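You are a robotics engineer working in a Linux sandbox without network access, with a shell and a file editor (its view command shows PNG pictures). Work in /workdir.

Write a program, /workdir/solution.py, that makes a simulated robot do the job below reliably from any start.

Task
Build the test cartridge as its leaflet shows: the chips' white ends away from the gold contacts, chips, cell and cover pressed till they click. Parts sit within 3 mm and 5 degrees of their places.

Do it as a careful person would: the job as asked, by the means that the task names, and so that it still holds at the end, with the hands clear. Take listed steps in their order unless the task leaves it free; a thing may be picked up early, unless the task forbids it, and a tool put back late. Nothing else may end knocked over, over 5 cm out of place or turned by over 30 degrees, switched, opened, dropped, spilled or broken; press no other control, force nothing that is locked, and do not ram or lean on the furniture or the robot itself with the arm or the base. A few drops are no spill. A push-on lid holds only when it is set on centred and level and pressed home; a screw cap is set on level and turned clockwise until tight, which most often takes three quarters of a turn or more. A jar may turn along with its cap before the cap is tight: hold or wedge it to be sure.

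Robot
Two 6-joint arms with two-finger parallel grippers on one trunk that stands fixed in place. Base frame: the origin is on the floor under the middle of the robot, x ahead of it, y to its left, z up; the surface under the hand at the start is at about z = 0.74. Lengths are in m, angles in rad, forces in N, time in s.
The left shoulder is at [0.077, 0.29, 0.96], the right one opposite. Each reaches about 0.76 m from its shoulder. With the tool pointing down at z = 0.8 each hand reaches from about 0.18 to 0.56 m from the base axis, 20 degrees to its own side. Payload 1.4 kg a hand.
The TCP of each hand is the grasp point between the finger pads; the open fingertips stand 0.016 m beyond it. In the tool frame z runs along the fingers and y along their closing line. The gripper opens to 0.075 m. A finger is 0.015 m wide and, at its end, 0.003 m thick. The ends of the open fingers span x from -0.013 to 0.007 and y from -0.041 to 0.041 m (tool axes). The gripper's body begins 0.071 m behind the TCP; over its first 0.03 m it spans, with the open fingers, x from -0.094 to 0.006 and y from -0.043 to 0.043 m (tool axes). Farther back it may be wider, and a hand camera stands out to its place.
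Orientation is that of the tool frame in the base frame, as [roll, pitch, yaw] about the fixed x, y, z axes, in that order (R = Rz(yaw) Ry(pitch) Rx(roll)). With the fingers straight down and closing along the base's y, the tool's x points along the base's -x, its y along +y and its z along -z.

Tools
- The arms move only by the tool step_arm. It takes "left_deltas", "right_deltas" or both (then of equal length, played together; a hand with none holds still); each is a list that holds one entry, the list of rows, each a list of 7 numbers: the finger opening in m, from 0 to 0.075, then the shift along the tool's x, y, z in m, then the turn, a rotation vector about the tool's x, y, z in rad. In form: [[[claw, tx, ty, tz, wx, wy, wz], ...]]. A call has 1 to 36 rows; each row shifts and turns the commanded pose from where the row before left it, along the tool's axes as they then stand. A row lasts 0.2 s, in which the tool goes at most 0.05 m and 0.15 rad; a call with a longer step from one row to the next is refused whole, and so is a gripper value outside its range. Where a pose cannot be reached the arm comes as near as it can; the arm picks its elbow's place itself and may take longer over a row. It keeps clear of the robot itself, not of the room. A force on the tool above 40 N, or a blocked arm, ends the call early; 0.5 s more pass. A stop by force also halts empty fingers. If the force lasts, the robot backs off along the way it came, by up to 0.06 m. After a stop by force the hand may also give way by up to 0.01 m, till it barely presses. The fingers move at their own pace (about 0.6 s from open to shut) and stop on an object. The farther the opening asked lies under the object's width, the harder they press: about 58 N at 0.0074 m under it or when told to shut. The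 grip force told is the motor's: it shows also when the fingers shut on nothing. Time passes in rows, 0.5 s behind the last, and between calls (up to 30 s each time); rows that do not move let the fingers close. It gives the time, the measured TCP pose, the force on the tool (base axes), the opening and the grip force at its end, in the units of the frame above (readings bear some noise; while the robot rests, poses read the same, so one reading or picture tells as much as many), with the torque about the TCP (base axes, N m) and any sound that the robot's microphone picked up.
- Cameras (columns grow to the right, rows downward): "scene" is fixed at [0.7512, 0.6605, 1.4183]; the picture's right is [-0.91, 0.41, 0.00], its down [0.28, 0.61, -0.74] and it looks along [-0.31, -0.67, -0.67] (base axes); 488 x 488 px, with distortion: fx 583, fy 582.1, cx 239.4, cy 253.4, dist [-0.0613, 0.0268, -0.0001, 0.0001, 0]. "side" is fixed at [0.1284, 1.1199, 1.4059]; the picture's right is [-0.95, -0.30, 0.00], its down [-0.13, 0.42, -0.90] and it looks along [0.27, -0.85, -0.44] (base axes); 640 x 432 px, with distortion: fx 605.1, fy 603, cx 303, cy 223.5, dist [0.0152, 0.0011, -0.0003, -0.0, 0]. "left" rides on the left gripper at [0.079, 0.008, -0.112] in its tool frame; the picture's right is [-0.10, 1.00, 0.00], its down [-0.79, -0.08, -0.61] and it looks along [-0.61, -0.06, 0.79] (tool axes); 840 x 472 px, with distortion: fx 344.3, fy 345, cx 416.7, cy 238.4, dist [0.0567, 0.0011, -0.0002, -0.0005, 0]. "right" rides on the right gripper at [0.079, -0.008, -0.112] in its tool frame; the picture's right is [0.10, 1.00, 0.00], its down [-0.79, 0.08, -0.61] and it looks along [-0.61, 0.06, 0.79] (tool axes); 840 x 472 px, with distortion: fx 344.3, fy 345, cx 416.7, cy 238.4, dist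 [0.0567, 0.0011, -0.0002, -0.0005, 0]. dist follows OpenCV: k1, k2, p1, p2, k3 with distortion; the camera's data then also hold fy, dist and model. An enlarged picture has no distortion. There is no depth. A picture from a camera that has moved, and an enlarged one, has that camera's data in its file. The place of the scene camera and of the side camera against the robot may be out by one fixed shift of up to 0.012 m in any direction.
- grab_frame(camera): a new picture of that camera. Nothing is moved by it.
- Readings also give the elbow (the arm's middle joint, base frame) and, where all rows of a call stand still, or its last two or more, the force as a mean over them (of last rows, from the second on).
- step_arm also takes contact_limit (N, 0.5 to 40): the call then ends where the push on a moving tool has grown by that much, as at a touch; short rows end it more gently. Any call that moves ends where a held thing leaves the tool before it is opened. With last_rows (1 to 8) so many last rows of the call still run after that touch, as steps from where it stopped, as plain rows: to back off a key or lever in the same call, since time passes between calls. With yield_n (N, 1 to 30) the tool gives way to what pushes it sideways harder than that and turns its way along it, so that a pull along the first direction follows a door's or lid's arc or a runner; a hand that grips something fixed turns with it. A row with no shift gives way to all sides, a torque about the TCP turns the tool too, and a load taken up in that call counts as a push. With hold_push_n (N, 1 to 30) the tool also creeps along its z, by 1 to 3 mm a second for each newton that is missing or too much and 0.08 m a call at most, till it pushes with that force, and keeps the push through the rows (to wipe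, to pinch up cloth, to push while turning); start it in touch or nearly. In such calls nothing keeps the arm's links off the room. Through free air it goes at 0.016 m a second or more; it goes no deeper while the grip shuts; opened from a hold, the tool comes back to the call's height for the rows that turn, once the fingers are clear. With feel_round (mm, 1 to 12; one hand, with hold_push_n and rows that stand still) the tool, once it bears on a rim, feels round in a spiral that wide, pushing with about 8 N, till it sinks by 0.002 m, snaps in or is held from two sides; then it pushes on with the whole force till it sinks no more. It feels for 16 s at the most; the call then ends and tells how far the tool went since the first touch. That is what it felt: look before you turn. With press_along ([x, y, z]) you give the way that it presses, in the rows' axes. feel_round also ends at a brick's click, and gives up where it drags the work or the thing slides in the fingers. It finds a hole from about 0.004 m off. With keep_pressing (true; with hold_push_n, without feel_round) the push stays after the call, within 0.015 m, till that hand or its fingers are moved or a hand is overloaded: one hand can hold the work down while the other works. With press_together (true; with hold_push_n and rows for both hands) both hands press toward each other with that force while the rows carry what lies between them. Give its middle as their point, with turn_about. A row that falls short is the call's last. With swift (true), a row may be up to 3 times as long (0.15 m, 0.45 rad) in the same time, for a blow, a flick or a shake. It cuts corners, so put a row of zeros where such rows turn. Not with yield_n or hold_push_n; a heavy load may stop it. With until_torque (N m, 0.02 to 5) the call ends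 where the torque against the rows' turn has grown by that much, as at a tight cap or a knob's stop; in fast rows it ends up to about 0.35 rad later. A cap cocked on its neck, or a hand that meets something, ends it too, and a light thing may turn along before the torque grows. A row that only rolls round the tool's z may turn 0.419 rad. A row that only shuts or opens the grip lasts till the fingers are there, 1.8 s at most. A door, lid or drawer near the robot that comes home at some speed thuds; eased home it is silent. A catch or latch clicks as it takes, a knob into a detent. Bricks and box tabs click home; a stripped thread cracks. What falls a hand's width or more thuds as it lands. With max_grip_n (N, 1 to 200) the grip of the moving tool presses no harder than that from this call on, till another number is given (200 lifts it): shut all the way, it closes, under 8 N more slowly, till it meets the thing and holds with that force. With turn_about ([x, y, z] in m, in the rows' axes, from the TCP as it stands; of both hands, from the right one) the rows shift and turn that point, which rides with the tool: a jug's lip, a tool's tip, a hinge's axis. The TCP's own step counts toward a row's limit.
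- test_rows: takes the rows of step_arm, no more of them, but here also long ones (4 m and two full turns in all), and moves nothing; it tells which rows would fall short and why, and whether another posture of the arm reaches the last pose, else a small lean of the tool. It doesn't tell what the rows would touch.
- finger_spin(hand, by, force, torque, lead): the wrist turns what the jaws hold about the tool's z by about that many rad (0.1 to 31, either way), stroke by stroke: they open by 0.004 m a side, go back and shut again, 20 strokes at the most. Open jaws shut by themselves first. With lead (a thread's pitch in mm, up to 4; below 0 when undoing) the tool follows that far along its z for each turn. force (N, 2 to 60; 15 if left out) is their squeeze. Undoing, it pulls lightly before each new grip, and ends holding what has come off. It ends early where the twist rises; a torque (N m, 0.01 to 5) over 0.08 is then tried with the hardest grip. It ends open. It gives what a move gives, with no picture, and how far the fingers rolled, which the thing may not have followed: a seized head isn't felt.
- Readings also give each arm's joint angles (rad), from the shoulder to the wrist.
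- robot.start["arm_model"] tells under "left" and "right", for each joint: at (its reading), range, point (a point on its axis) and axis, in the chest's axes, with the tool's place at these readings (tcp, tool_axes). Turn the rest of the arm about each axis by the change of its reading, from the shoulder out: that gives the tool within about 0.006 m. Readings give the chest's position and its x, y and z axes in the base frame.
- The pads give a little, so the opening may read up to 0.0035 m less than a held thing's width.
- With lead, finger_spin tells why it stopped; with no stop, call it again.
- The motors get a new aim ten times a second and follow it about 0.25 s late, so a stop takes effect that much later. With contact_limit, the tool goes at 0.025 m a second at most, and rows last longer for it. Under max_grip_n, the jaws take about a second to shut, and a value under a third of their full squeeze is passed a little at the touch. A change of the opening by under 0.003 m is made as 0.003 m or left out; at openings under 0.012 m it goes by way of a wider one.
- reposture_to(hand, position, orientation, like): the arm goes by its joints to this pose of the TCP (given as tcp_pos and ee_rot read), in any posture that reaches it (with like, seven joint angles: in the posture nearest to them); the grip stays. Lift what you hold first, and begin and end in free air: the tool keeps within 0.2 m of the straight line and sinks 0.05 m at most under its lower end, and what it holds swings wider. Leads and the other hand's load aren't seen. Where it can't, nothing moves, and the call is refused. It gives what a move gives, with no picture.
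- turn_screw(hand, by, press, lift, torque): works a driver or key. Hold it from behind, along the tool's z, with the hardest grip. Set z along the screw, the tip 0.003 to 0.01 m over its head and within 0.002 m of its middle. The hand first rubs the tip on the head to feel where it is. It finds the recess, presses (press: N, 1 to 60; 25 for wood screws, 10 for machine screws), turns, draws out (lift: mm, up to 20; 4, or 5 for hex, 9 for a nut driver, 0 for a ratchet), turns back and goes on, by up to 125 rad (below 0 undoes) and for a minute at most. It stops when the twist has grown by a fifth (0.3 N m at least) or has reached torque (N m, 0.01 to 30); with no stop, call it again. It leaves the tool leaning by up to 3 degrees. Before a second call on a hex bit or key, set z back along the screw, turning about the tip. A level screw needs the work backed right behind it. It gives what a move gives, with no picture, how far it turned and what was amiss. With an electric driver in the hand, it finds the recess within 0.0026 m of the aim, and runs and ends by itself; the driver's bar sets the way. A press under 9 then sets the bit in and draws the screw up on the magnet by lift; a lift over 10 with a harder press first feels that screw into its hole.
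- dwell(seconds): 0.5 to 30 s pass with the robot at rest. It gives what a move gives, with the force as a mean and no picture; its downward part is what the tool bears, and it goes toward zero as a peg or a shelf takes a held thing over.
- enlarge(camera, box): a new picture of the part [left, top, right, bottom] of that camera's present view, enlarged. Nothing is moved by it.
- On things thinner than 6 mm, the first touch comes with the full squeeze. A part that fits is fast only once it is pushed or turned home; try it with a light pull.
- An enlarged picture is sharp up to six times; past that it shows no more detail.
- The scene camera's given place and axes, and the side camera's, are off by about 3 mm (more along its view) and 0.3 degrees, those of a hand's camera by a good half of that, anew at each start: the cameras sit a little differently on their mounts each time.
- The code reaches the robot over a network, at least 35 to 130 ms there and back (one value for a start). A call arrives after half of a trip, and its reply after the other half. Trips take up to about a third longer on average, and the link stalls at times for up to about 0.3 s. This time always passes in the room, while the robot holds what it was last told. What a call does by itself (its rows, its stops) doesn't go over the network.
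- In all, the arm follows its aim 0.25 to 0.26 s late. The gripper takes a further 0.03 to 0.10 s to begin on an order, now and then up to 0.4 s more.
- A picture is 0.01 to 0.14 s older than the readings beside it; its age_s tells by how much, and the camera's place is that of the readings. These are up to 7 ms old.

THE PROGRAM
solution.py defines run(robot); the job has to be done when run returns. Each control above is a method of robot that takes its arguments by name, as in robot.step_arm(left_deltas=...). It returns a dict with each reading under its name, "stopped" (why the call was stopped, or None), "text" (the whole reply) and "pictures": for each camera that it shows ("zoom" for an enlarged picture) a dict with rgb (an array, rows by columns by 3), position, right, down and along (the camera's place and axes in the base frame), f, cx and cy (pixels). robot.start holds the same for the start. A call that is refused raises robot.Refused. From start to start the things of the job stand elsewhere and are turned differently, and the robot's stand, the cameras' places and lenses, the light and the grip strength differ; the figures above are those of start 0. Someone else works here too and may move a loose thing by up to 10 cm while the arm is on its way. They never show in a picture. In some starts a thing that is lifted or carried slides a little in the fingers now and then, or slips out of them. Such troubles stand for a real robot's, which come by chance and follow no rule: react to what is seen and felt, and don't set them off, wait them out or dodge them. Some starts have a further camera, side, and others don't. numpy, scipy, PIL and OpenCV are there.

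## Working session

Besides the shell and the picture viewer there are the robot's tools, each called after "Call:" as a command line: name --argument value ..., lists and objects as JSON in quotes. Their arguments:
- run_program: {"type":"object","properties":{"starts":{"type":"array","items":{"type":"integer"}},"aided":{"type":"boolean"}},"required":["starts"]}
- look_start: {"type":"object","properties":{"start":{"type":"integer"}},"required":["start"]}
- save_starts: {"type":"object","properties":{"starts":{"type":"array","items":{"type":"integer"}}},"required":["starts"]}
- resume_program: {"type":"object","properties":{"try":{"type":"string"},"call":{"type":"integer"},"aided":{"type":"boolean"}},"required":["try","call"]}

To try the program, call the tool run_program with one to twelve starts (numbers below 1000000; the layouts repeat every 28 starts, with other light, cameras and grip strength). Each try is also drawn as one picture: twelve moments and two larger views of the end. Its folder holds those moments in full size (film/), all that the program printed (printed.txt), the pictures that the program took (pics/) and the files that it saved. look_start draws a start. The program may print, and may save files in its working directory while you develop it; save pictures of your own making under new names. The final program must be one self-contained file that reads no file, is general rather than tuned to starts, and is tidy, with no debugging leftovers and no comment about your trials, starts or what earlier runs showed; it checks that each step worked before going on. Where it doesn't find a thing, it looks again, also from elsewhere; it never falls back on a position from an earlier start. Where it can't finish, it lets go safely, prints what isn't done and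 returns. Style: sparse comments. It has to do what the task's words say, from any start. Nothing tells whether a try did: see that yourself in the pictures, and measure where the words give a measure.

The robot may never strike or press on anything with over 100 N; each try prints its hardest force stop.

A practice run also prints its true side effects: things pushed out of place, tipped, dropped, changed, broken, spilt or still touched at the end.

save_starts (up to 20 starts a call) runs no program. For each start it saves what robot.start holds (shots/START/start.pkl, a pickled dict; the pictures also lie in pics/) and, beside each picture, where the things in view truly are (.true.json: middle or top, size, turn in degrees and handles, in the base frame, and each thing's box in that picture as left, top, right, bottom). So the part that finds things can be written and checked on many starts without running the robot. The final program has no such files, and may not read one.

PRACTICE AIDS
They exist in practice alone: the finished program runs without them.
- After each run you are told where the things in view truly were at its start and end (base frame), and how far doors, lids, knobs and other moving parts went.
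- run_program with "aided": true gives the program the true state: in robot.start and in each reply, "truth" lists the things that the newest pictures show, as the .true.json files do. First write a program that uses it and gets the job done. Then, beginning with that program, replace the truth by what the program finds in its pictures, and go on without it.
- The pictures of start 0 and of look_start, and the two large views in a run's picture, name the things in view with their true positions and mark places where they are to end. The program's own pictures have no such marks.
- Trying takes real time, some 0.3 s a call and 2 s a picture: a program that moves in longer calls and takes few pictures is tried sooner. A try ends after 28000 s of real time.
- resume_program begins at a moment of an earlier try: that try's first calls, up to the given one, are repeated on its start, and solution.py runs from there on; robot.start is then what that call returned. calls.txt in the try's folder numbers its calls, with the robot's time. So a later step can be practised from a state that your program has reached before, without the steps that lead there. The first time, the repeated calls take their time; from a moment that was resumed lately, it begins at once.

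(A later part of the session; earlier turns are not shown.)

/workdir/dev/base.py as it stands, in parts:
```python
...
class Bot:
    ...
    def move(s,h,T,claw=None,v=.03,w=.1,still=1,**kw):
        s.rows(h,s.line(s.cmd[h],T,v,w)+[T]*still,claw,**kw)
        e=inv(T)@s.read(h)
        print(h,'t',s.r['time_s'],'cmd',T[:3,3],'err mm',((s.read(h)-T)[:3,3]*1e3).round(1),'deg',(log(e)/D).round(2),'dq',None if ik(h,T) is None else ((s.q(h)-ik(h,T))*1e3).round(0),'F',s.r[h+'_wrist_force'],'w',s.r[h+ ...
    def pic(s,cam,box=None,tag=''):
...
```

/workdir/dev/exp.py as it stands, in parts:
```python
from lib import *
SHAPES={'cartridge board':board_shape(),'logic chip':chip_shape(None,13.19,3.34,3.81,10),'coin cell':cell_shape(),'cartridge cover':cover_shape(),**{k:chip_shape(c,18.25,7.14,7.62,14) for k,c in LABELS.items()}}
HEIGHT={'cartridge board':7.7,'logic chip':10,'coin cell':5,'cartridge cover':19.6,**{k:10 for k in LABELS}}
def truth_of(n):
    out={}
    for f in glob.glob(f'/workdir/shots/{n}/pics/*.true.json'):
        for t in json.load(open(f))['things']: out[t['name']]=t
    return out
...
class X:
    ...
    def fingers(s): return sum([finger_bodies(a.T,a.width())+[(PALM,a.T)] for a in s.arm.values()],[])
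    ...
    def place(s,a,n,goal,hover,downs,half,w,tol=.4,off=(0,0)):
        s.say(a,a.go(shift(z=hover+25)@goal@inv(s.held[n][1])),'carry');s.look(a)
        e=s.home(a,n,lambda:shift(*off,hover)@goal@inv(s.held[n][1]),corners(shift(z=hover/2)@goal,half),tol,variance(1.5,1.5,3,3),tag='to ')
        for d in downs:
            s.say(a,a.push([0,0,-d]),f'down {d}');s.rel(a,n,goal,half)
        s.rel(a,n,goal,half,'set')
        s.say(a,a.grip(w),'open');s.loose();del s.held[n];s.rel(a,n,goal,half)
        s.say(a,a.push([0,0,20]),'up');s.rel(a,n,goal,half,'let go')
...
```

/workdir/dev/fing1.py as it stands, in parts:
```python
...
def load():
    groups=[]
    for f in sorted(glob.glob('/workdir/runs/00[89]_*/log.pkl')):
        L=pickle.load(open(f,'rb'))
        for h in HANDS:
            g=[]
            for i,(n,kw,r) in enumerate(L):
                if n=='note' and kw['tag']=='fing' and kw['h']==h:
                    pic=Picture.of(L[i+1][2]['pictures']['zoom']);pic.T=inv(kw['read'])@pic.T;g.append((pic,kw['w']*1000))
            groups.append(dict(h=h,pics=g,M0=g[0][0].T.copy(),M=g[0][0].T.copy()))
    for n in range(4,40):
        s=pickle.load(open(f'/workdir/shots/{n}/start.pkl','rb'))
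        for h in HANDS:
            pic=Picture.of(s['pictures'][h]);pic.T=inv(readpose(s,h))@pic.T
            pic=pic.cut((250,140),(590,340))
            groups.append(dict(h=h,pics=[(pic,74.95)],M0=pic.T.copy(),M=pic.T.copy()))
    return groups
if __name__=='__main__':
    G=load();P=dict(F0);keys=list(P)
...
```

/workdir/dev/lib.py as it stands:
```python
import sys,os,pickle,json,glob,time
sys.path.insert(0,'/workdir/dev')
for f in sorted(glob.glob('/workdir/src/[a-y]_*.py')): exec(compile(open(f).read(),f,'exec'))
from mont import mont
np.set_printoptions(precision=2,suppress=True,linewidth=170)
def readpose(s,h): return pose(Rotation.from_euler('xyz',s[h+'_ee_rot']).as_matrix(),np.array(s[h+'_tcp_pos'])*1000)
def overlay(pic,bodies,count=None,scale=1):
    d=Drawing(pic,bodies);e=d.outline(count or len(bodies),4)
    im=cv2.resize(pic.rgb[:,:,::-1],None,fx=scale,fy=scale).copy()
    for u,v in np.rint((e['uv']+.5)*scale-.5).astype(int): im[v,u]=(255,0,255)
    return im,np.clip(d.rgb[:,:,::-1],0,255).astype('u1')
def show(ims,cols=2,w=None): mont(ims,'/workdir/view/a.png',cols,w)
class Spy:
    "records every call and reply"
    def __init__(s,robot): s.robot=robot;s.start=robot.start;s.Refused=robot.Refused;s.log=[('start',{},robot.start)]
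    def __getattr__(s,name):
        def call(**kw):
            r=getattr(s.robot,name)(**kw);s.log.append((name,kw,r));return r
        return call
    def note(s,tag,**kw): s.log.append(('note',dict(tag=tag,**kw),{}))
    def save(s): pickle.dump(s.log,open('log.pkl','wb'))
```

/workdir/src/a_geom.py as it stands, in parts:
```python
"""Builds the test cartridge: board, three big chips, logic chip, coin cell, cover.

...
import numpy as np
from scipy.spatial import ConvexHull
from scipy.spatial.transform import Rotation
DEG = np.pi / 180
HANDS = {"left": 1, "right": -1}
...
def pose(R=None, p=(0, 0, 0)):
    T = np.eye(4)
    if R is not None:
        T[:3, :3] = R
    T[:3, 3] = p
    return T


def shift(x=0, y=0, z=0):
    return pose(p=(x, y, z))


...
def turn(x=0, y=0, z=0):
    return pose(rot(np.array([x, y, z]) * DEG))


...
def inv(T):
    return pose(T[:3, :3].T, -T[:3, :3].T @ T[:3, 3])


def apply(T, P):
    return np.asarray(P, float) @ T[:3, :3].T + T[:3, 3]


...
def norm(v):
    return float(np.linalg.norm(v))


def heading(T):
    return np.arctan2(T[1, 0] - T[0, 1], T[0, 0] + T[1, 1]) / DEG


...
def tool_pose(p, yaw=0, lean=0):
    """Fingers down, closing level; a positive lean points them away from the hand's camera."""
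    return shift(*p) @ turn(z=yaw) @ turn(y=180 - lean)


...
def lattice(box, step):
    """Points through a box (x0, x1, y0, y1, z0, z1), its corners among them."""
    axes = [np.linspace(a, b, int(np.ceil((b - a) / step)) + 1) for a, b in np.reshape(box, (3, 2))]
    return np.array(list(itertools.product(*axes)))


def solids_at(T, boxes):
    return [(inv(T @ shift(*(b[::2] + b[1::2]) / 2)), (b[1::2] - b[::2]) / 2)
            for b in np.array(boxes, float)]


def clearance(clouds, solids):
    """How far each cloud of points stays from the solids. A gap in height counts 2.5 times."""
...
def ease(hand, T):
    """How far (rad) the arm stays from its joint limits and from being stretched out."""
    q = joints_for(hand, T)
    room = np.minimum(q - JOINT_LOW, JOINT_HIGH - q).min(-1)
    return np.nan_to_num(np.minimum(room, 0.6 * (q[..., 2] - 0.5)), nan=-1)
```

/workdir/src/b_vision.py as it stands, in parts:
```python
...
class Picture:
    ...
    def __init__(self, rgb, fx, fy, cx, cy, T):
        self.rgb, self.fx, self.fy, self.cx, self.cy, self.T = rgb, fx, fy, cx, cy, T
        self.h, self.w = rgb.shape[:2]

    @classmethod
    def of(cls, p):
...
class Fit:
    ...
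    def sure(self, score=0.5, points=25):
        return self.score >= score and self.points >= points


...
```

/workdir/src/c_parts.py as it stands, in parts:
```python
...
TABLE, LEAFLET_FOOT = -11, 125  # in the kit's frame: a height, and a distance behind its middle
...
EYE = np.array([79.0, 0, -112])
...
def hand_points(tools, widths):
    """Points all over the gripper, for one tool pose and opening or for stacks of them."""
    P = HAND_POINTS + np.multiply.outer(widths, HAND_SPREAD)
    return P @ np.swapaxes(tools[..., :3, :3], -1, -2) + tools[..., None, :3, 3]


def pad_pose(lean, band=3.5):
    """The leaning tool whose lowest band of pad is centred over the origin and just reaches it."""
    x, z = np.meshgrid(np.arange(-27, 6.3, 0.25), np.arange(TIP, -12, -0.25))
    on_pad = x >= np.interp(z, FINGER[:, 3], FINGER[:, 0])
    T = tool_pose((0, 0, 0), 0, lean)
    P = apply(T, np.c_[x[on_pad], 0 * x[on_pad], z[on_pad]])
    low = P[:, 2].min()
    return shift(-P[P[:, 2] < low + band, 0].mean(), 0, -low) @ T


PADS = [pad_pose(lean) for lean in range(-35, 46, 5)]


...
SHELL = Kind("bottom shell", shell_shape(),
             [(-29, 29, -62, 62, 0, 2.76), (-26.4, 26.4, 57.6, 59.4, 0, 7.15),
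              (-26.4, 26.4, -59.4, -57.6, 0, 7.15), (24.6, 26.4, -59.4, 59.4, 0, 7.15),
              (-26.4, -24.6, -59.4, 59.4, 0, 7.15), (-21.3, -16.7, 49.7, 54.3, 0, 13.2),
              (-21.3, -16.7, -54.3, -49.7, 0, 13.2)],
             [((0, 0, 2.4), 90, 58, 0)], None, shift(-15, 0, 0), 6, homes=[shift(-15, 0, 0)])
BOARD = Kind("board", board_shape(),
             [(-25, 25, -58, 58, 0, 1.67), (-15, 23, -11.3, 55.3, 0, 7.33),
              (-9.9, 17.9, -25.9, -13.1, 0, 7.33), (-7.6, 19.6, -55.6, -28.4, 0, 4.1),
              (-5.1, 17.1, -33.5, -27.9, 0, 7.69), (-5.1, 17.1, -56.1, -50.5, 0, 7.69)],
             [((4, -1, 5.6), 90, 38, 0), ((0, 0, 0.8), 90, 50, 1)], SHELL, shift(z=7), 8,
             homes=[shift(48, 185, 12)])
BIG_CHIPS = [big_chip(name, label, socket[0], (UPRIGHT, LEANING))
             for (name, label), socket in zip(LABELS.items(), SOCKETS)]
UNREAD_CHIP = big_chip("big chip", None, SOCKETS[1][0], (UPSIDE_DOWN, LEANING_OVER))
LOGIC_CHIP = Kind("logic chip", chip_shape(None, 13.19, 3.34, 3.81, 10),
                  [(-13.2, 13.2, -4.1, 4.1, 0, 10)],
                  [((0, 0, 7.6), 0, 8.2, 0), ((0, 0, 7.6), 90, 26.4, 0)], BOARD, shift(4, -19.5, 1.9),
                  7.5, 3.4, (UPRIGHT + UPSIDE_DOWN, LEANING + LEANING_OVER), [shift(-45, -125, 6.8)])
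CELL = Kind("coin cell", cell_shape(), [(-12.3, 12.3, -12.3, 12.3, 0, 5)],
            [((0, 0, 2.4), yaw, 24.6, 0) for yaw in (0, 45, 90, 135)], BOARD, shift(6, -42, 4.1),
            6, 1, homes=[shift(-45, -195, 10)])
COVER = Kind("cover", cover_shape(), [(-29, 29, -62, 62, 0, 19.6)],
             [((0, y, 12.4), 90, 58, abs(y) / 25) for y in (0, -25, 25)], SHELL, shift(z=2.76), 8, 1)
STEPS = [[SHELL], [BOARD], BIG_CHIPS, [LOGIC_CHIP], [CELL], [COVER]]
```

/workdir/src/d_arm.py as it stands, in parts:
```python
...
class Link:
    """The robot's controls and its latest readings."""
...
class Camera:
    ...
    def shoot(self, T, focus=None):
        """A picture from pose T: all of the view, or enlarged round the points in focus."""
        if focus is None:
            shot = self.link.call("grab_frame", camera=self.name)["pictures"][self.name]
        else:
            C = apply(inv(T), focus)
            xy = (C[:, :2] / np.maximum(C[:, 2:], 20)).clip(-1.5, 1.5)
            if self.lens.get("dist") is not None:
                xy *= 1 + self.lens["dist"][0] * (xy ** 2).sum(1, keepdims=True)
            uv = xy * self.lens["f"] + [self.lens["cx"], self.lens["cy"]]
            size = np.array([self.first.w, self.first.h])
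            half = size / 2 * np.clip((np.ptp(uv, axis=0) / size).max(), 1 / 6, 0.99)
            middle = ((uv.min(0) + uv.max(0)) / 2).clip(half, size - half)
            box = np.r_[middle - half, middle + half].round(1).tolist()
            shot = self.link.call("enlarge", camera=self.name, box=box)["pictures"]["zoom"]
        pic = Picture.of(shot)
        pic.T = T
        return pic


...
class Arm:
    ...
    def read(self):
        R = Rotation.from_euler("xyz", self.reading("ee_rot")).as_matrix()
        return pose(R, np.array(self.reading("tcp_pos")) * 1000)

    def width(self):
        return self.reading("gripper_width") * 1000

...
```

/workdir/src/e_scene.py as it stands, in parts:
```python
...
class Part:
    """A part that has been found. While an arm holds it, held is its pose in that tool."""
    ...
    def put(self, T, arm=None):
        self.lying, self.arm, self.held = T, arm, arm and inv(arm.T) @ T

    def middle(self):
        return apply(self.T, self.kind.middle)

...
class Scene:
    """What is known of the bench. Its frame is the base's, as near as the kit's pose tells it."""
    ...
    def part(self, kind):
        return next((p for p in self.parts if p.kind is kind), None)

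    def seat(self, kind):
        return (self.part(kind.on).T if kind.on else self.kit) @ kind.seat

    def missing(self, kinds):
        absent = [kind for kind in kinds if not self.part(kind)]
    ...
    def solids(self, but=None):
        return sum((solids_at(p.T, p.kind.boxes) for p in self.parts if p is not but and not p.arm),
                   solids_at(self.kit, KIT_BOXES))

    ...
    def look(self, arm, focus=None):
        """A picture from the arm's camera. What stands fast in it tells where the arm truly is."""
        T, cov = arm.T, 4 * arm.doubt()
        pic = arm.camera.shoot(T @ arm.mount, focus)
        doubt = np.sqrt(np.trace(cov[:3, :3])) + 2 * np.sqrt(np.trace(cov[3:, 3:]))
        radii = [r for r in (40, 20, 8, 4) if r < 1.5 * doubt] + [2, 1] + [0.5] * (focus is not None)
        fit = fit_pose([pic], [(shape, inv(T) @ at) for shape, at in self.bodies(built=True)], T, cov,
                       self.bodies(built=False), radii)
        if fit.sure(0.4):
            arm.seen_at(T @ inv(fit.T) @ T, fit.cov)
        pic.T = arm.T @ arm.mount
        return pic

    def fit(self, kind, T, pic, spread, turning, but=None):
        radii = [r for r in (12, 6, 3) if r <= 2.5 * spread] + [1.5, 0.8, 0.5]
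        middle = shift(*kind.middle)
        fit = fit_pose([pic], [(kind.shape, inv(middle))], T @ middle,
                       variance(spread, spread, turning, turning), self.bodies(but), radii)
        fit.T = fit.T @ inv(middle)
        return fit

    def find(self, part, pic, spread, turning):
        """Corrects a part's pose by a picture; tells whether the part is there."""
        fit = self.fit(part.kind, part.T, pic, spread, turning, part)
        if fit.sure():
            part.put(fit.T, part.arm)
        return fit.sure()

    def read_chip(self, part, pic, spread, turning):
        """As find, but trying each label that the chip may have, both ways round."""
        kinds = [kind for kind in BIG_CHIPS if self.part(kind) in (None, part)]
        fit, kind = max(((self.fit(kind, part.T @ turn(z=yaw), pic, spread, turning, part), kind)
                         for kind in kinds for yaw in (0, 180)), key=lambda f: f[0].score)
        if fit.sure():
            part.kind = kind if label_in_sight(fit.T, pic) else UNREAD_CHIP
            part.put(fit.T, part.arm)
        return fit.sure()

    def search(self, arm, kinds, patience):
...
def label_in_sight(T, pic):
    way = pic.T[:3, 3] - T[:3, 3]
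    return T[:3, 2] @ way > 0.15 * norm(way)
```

```bash
cd /workdir && cat > src/f_plan.py <<'E'
# ---------------------------------------------------------------- choosing grips and places

def shortfall(value, wanted):
    return np.maximum(wanted - value, 0)


def cheapest(costs, count):
    order = np.argsort(costs)[:count]
    return order[np.isfinite(costs[order])]


def reach_cost(hand, tools):
    """How awkward it is for a hand to work from above at tool poses; infinite where it can't."""
    room = np.minimum(ease(hand, tools), ease(hand, shift(z=35) @ tools))
    down, view = -tools[..., 2, 2], tools[..., 2, :3] @ EYE / norm(EYE)
    cost = 8 * shortfall(room, 0.25) + 2 * (1 - down) + 6 * shortfall(view, 0.55)
    return np.where((room > 0.04) & (down > 0.62), cost, np.inf)


def crowding(room):
    return np.where(room > -3, 0.25 * shortfall(room, 4) + 3 * shortfall(room, 1.5), np.inf)


def viewpoint(spot, distance):
    """The hand and the tool pose that show a spot best, well clear of the fingers."""
    back = shift(*-(EYE + distance * np.array([-0.37, 0, 0.93])))
    options = [(8 * shortfall(ease(hand, T), 0.3) + abs(lean - 5) / 30 + abs(yaw) / 60
                + 0.01 * shortfall(side * T[1, 3], 50) + 0.05 * shortfall(T[0, 3], 250), hand, T)
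               for hand, side in HANDS.items() for yaw in range(-45, 46, 15)
               for lean in range(-15, 36, 5) for T in [tool_pose(spot, yaw, lean) @ back]]
    return min(options, key=lambda option: option[0])[1:]


class Planner:
    SPARE_TO_TAKE, SPARE_TO_LEAVE = 10, 5.5  # how much wider than the part the fingers open
    REGRIP, HANDOVER = 3, 6

    def __init__(self, scene):
        self.scene = scene

    def work_cost(self, hand, tools, widths, spare, solids, own=()):
        """reach_cost, plus a cost for coming near things with the fingers open or shut."""
        cost = reach_cost(hand, tools)
        ok = np.flatnonzero(np.isfinite(cost))
        wide, shut = (hand_points(tools[ok], widths[ok] + extra) for extra in (spare, 0))
        room = np.minimum(clearance(wide, solids), clearance(shut, solids))
        room = np.minimum(room, 2 * clearance(wide, own))
        P = apply(inv(self.scene.kit), wide)
        near_leaflet = (P[..., 0] - LEAFLET_FOOT - 0.5 * (P[..., 2] - TABLE)).max(-1)
        cost[ok] += crowding(room) + 0.12 * np.maximum(near_leaflet, 0)
        return cost

    def grip_cost(self, hand, part, T, spare, grips=None):
        """The cost of holding the part at T: with each grip of its kind, or as it is held now."""
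        kind = part.kind
        grips, widths = grips or (kind.grips, kind.widths)
        return self.work_cost(hand, T @ grips, widths, spare, self.scene.solids(part),
                              solids_at(T, kind.boxes))

    def seat_cost(self, hand, part, grips=None):
        T = self.scene.seat(part.kind) @ shift(z=part.kind.proud)
        return self.grip_cost(hand, part, T, self.SPARE_TO_LEAVE, grips)

    @staticmethod
    def present_grip(part):
        return inv(part.held)[None], np.array([part.arm.width() + 1])

    def free_places(self, part, rest=np.eye(4)):
        """Poses in which the part would lie on the mat or the table with room all round."""
        kit, kind = self.scene.kit, part.kind
        places = np.array([kit @ shift(x, y) @ turn(z=yaw) for x in range(-215, 70, 35)
                           for y in range(-245, 246, 35) for yaw in range(0, 360, 15)])
        x0, x1, y0, y1 = kind.bounds[:4] + [-17, 17, -17, 17]
        P = np.swapaxes(places[:, :3, :3] @ lattice((x0, x1, y0, y1, 2, 13), 13).T + places[:, :3, 3:], 1, 2)
        ground = self.scene.ground(P)
        places[:, 2, 3] = ground[:, 0]
        P[..., 2] += ground - kit[2, 3]
        ok = (np.ptp(ground, axis=1) == 0) & (P[..., 0].min(1) > 250)
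        ok &= apply(inv(kit), P)[..., 0].max(1) < LEAFLET_FOOT
        places = places[ok][clearance(P[ok], self.scene.solids(part)) > 0]
        return places @ shift(z=-apply(rest, kind.corners)[:, 2].min()) @ rest

    @staticmethod
    def on_flat(hand, places, grips, widths):
        """For each place and grip: the cost of holding the part there on bare ground."""
        room = 2.5 * hand_points(grips, widths)[..., 2].min(-1)
        return reach_cost(hand, places[:, None] @ grips) + crowding(room)

    def onward(self, part, places, at_seat):
        """For each place: the cost of taking the part from there to its seat."""
        kind, best = part.kind, np.full(len(places), np.inf)
        for hand in HANDS:
            k = cheapest(at_seat[hand] + kind.costs, 40)
            costs = self.on_flat(hand, places, kind.grips[k], kind.widths[k])
            best = np.minimum(best, (costs + at_seat[hand][k] + kind.costs[k]).min(1, initial=np.inf))
        return best

    def pick(self, part):
        """For each hand, the cost of each grip on the part as it lies, with all that follows."""
        kind = part.kind
        at_seat = {hand: self.seat_cost(hand, part) for hand in HANDS}
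        here = {hand: self.grip_cost(hand, part, part.T, self.SPARE_TO_TAKE) + kind.costs
                for hand in HANDS}
        from_below = kind.grips[:, 2, 2] > -0.3
        total = {hand: here[hand] + np.where(from_below, self.HANDOVER, at_seat[hand]) for hand in HANDS}
        if min(total[hand].min() - here[hand].min() for hand in HANDS if here[hand].min() < np.inf
               ) if False else True:
            places = self.free_places(part)
            onward = self.onward(part, places, at_seat)
            for hand in HANDS:
                k = cheapest(here[hand], 80)
                costs = self.on_flat(hand, places, kind.grips[k], kind.widths[k]) + onward[:, None]
                total[hand][k] = np.minimum(total[hand][k],
                                            here[hand][k] + self.REGRIP + costs.min(0, initial=np.inf))
        return total

    def place_to_lay(self, part, rest=None):
        """Where to lay the held part, upright for a better grip or else in a given rest; the cost."""
        hand, grip = part.arm.hand, self.present_grip(part)
        places = self.free_places(part, np.eye(4) if rest is None else rest)
        costs = reach_cost(hand, places @ grip[0][0])
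        costs += np.linalg.norm(places[:, :2, 3] - part.T[:2, 3], axis=1) / 400
        if rest is None:
            costs += self.onward(part, places, {h: self.seat_cost(h, part) for h in HANDS})
        options = [(costs[k] - reach_cost(hand, places[k] @ grip[0][0])
                    + self.grip_cost(hand, part, places[k], self.SPARE_TO_LEAVE, grip)[0], places[k])
                   for k in cheapest(costs, 15)]
        return min(options, key=lambda option: option[0], default=(np.inf, None))

    def press(self, part, last):
        """The hand and the pose at which shut fingertips bear on the middle of the seated part."""
        top = self.scene.seat(part.kind) @ shift(z=part.kind.top)
        tools = np.array([top @ turn(z=yaw) @ tip for yaw in range(0, 360, 15) for tip in TIPS])
        change = np.linalg.norm(tools[:, :3, :3] - last.T[:3, :3], axis=(1, 2))
        costs = {hand: self.work_cost(hand, tools, np.zeros(len(tools)), 0, self.scene.solids(part))
                 + (0.4 * change if hand == last.hand else 1.5) for hand in HANDS}
        hand = min(costs, key=lambda h: costs[h].min())
        return hand, tools[costs[hand].argmin()]

    def taking_grips(self, part, taker):
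        """For each grip: the cost for the other hand to take the held part so and go on with it."""
        kind, (giving, width) = part.kind, self.present_grip(part)
        costs = kind.costs + np.minimum(self.seat_cost(taker, part), 2 * self.REGRIP)
        facing = kind.grips[:, :3, 2] @ giving[0, :3, 2] < -0.4
        costs[~facing | (kind.grips[:, 2, 2] > -0.8)] = np.inf
        giver = cKDTree(hand_points(giving[0], width[0]))
        for k in np.flatnonzero(np.isfinite(costs)):
            P = hand_points(kind.grips[k], kind.widths[k] + np.array([0, self.SPARE_TO_TAKE]))
            room = giver.query(P.reshape(-1, 3), distance_upper_bound=20)[0].min()
            costs[k] += crowding(min(room, 20) - 4.5) + crowding(2 * clearance(P[1], solids_at(np.eye(4), kind.boxes)))
        return costs

    def posture_cost(self, hand, tools, middles):
        """How awkward tool poses are for a hand that meets the other one at middles."""
        room = np.minimum(ease(hand, tools), ease(hand, tools @ shift(z=-70)))
        wrist = tools[..., :3, :] @ [-44, 0, -166, 1]
        ok = (room > 0.12) & (HANDS[hand] * (wrist - middles)[..., 1] > 70)
        cost = np.where(ok, 8 * shortfall(room, 0.35), np.inf)
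        P = hand_points(tools[ok], np.full(ok.sum(), 50))[:, ::3]
        cost[ok] += np.where((P[..., 2].min(1) > self.scene.kit[2, 3] + 38) & (P[..., 0].min(1) > 200),
                             0, np.inf)
        return cost

    def meeting(self, part, taker):
        """A pose for the held part in the air, and the grip with which the other hand takes it."""
        kind, level = part.kind, self.scene.kit[2, 3]
        grip_costs = self.taking_grips(part, taker)
        turns = np.array([pose(R) for R in Rotation.random(2500, random_state=0).as_matrix()])
        poses = np.concatenate([shift(x, y, level + z) @ turns @ shift(*-kind.middle)
                                for x in (320, 370) for y in (-50, 0, 50) for z in (60, 85, 110)])
        middles = poses[:, :3, :] @ np.r_[kind.middle, 1]
        costs = self.posture_cost(part.arm.hand, poses @ inv(part.held), middles) + middles[:, 2] / 50
        costs += 0.3 * np.linalg.norm(poses[:, :3, :3] - part.T[:3, :3], axis=(1, 2))
        near = np.flatnonzero(np.isfinite(costs))
        options = [(np.inf, None, None)]
        for k in cheapest(grip_costs, 25):
            total = costs[near] + self.posture_cost(taker, poses[near] @ kind.grips[k], middles[near])
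            options += [(total[i] + grip_costs[k], poses[near[i]], k) for i in cheapest(total, 1)]
        return min(options, key=lambda option: option[0])[1:]


E
python - <<'E'
p='/workdir/src/f_plan.py'
s=open(p).read()
a=s.index("        if min(total[hand].min() - here")
b=s.index("        return total\n")
s=s[:a]+'''        if min(total[hand].min() for hand in HANDS) > self.REGRIP:
            places = self.free_places(part)
            onward = self.onward(part, places, at_seat)
            for hand in HANDS:
                k = cheapest(here[hand], 80)
                costs = self.on_flat(hand, places, kind.grips[k], kind.widths[k]) + onward[:, None]
                total[hand][k] = np.minimum(total[hand][k],
                                            here[hand][k] + self.REGRIP + costs.min(0, initial=np.inf))
'''+s[b:]
open(p,'w').write(s)
p='/workdir/src/a_geom.py'
s=open(p).read()
s=s.replace("from scipy.spatial import ConvexHull","from scipy.spatial import cKDTree")
open(p,'w').write(s)
p='/workdir/src/c_parts.py'
s=open(p).read()
s=s.replace('''PADS = [pad_pose(lean) for lean in range(-35, 46, 5)]
''','''PADS, TIPS = ([pad_pose(lean, band) for lean in range(-35, 46, 5)] for band in (3.5, 0.3))
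''').replace("def pad_pose(lean, band=3.5)","def pad_pose(lean, band)")
open(p,'w').write(s)
p='/workdir/src/e_scene.py'
s=open(p).read()
s=s.replace('''    def seat(self, kind):
        return''','''    def seat(self, kind):
        if kind is UNREAD_CHIP:
            kind = next(k for k in BIG_CHIPS if not self.part(k))
        return''')
s=s.replace('''        pic.T = arm.T @ arm.mount
        return pic
''','''        pic.T, pic.anchored = arm.T @ arm.mount, fit.sure(0.4)
        return pic
''')
s=s.replace('''        if fit.sure():
            part.put(fit.T, part.arm)
        return fit.sure()

    def read_chip''','''        if fit.sure():
            part.seen(fit.T, pic)
        return fit.sure()

    def read_chip''')
s=s.replace('''        fit, kind = max(((self.fit(kind, part.T @ turn(z=yaw), pic, spread, turning, part), kind)
                         for kind in kinds for yaw in (0, 180)), key=lambda f: f[0].score)
        if fit.sure():
            part.kind = kind if label_in_sight(fit.T, pic) else UNREAD_CHIP
            part.put(fit.T, part.arm)
        return fit.sure()
''','''        fit, kind, yaw = max(((self.fit(kind, part.T @ turn(z=yaw), pic, spread, turning, part), kind, yaw)
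                              for kind in kinds for yaw in (0, 180)), key=lambda f: f[0].score)
        if fit.sure():
            part.kind = kind
            part.put(part.T @ turn(z=yaw), part.arm)
            part.seen(fit.T, pic)
        return fit.sure()
''')
s=s.replace('''    def middle(self):
''','''    def seen(self, T, pic):
        """Seen by the other hand, it tells where the holding hand is rather than how it is held."""
        if self.arm and self.arm.hand != pic.camera:
            self.arm.T = T @ inv(self.held)
        else:
            self.put(T, self.arm)

    def middle(self):
''')
open(p,'w').write(s)
p='/workdir/src/d_arm.py'
s=open(p).read()
s=s.replace("        pic.T = T\n","        pic.T, pic.camera = T, self.name\n")
s=s.rstrip('\n')+'\n\n\n'
open(p,'w').write(s)
p='/workdir/src/b_vision.py'
s=open(p).read()
s=s.replace("        self.h, self.w = rgb.shape[:2]\n","        self.h, self.w = rgb.shape[:2]\n        self.camera, self.anchored = None, False\n")
open(p,'w').write(s)
E
cat > dev/plantest.py <<'E'
from lib import *
def truth_of(n):
    out={}
    for f in glob.glob(f'/workdir/shots/{n}/pics/*.true.json'):
        for t in json.load(open(f))['things']: out[t['name']]=t
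    return out
KINDS={'cartridge board':BOARD,'logic chip':LOGIC_CHIP,'coin cell':CELL,'cartridge cover':COVER,**{k.name:k for k in BIG_CHIPS}}
def truth_pose(t):
    k=KINDS[t['name']];c=np.array(t['centre'])*1000
    return shift(*c)@turn(z=t['yaw']+90)@turn(x=180 if t['tilt']>90 else 0)@shift(z=-k.top/2)
def truth_kit(t):
    c=np.array(t['coin cell']['centre'])*1000;return shift(c[0]+45,c[1]+195,751)
class Rob:
    def __init__(s,n): s.start=pickle.load(open(f'/workdir/shots/{n}/start.pkl','rb'))
def desc(G): 
    lean=np.arcsin(np.clip(G[2,0],-1,1))/DEG
    return 'yaw%4d lean%4d'%(np.arctan2(-G[0,1],G[1,1])/DEG,-lean)
if __name__=='__main__':
  for n in map(int,sys.argv[1:]):
    t=truth_of(n);S=Scene(Link(Rob(n)));S.kit=truth_kit(t);pl=Planner(S)
    S.parts=[Part(SHELL,S.seat(SHELL))]+[Part(k,truth_pose(t[m])) for m,k in KINDS.items()]
    for step in STEPS[1:]:
        for k in step:
            t0=time.time();p=S.part(k);out='%2d %-13s'%(n,k.name)
            for it in range(3):
                tot=pl.pick(p);h=min(tot,key=lambda h:tot[h].min());g=tot[h].argmin()
                out+=' PICK %s %.1f w%d %s'%(h[0],tot[h][g],k.widths[g],desc(p.T@k.grips[g]))
                if not np.isfinite(tot[h][g]): out+=' FAIL';break
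                a=S.arms[h];a.T=p.T@k.grips[g];S.link.readings[h+'_gripper_width']=(k.widths[g]-1)/1000;p.put(p.T,a)
                d=pl.seat_cost(h,p,pl.present_grip(p))[0];v,place=pl.place_to_lay(p)
                if not np.isfinite(min(d,v)):
                    h2=[x for x in HANDS if x!=h][0];H,g=pl.meeting(p,h2)
                    if H is None: out+=' NO MEETING';break
                    out+=' MEET %s'%apply(H,k.middle).astype(int);h=h2
                    a=S.arms[h];a.T=H@k.grips[g];S.link.readings[h+'_gripper_width']=(k.widths[g]-1)/1000;p.put(H,a)
                    d=pl.seat_cost(h,p,pl.present_grip(p))[0];v,place=pl.place_to_lay(p)
                if d<v+4: out+=' SEAT %s %.1f w%d %s'%(h[0],d,k.widths[g],desc(S.seat(k)@k.grips[g]));break
                out+=' LAY %s %d'%(place[:2,3].astype(int),heading(place));p.put(place)
            p.put(S.seat(k));p.built=True
            print(out,'(%.1fs)'%(time.time()-t0),flush=True)
E
cd dev && python plantest.py 0 1 22 2>&1 | tail -40
```

```text
 0 board         PICK l 2.9 w38 yaw  90 lean -19 SEAT l 1.4 w38 yaw  90 lean -19 (0.2s)
 0 program chip  PICK l 1.4 w36 yaw -44 lean  -4 SEAT l 1.3 w36 yaw  90 lean  -4 (0.2s)
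 0 picture chip  PICK r 7.0 w36 yaw  21 lean   0 MEET [370 -50 861] SEAT l 2.2 w15 yaw   0 lean  34 (0.8s)
 0 memory chip   PICK l 7.0 w36 yaw   9 lean   0 MEET [370 -50 861] SEAT r 1.7 w15 yaw   0 lean  29 (0.7s)
 0 logic chip    PICK r 2.8 w26 yaw  90 lean  25 SEAT r 1.4 w26 yaw  90 lean  25 (0.2s)
 0 coin cell     PICK r 2.2 w24 yaw  90 lean  25 SEAT r 0.8 w24 yaw  90 lean  25 (0.2s)
 0 cover         PICK r 5.2 w58 yaw 135 lean -19 LAY [ 345 -155] 14 PICK l 0.9 w58 yaw -75 lean  20 SEAT l 0.8 w58 yaw -90 lean  20 (0.6s)
 1 board         PICK l 2.9 w38 yaw  90 lean -19 SEAT l 1.4 w38 yaw  90 lean -19 (0.1s)
 1 program chip  PICK r 7.0 w36 yaw   1 lean   0 MEET [370 -50 861] SEAT l 1.6 w15 yaw   0 lean  34 (0.8s)
 1 picture chip  PICK l 7.0 w15 yaw -14 lean   0 MEET [370 -50 861] SEAT r 2.3 w36 yaw  90 lean  34 (0.8s)
 1 memory chip   PICK l 1.2 w15 yaw  10 lean  20 SEAT l 0.8 w15 yaw   0 lean  20 (0.2s)
 1 logic chip    PICK r 2.8 w26 yaw  90 lean  25 SEAT r 1.4 w26 yaw  90 lean  25 (0.2s)
 1 coin cell     PICK r 2.2 w24 yaw  90 lean  25 SEAT r 0.8 w24 yaw  90 lean  25 (0.2s)
 1 cover         PICK r 2.2 w58 yaw  50 lean  25 SEAT r 1.7 w58 yaw  90 lean  25 (0.2s)
22 board         PICK l 2.0 w38 yaw -90 lean  20 SEAT l 0.1 w38 yaw -90 lean  20 (0.2s)
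22 program chip  PICK l 7.0 w36 yaw  94 lean   0 MEET [370  50 861] LAY [380  70] -105 PICK l 0.3 w15 yaw-105 lean   9 SEAT l 0.3 w15 yaw   0 lean   9 (0.9s)
22 picture chip  PICK l 0.4 w36 yaw -73 lean  15 SEAT l 0.3 w36 yaw -90 lean  15 (0.2s)
22 memory chip   PICK l 10.9 w15 yaw  40 lean  40 MEET [370  50 836] LAY [380  70] 29 PICK l 0.5 w36 yaw -60 lean  20 SEAT l 0.4 w36 yaw -90 lean  20 (0.9s)
22 logic chip    PICK l 2.6 w26 yaw -90 lean  25 SEAT l 0.5 w26 yaw -90 lean  25 (0.2s)
22 coin cell     PICK r 4.0 w24 yaw  90 lean  29 SEAT r 2.0 w24 yaw  90 lean  29 (0.4s)
22 cover         PICK r 4.3 w58 yaw  67 lean  29 SEAT r 2.3 w58 yaw  90 lean  29 (0.3s)
```

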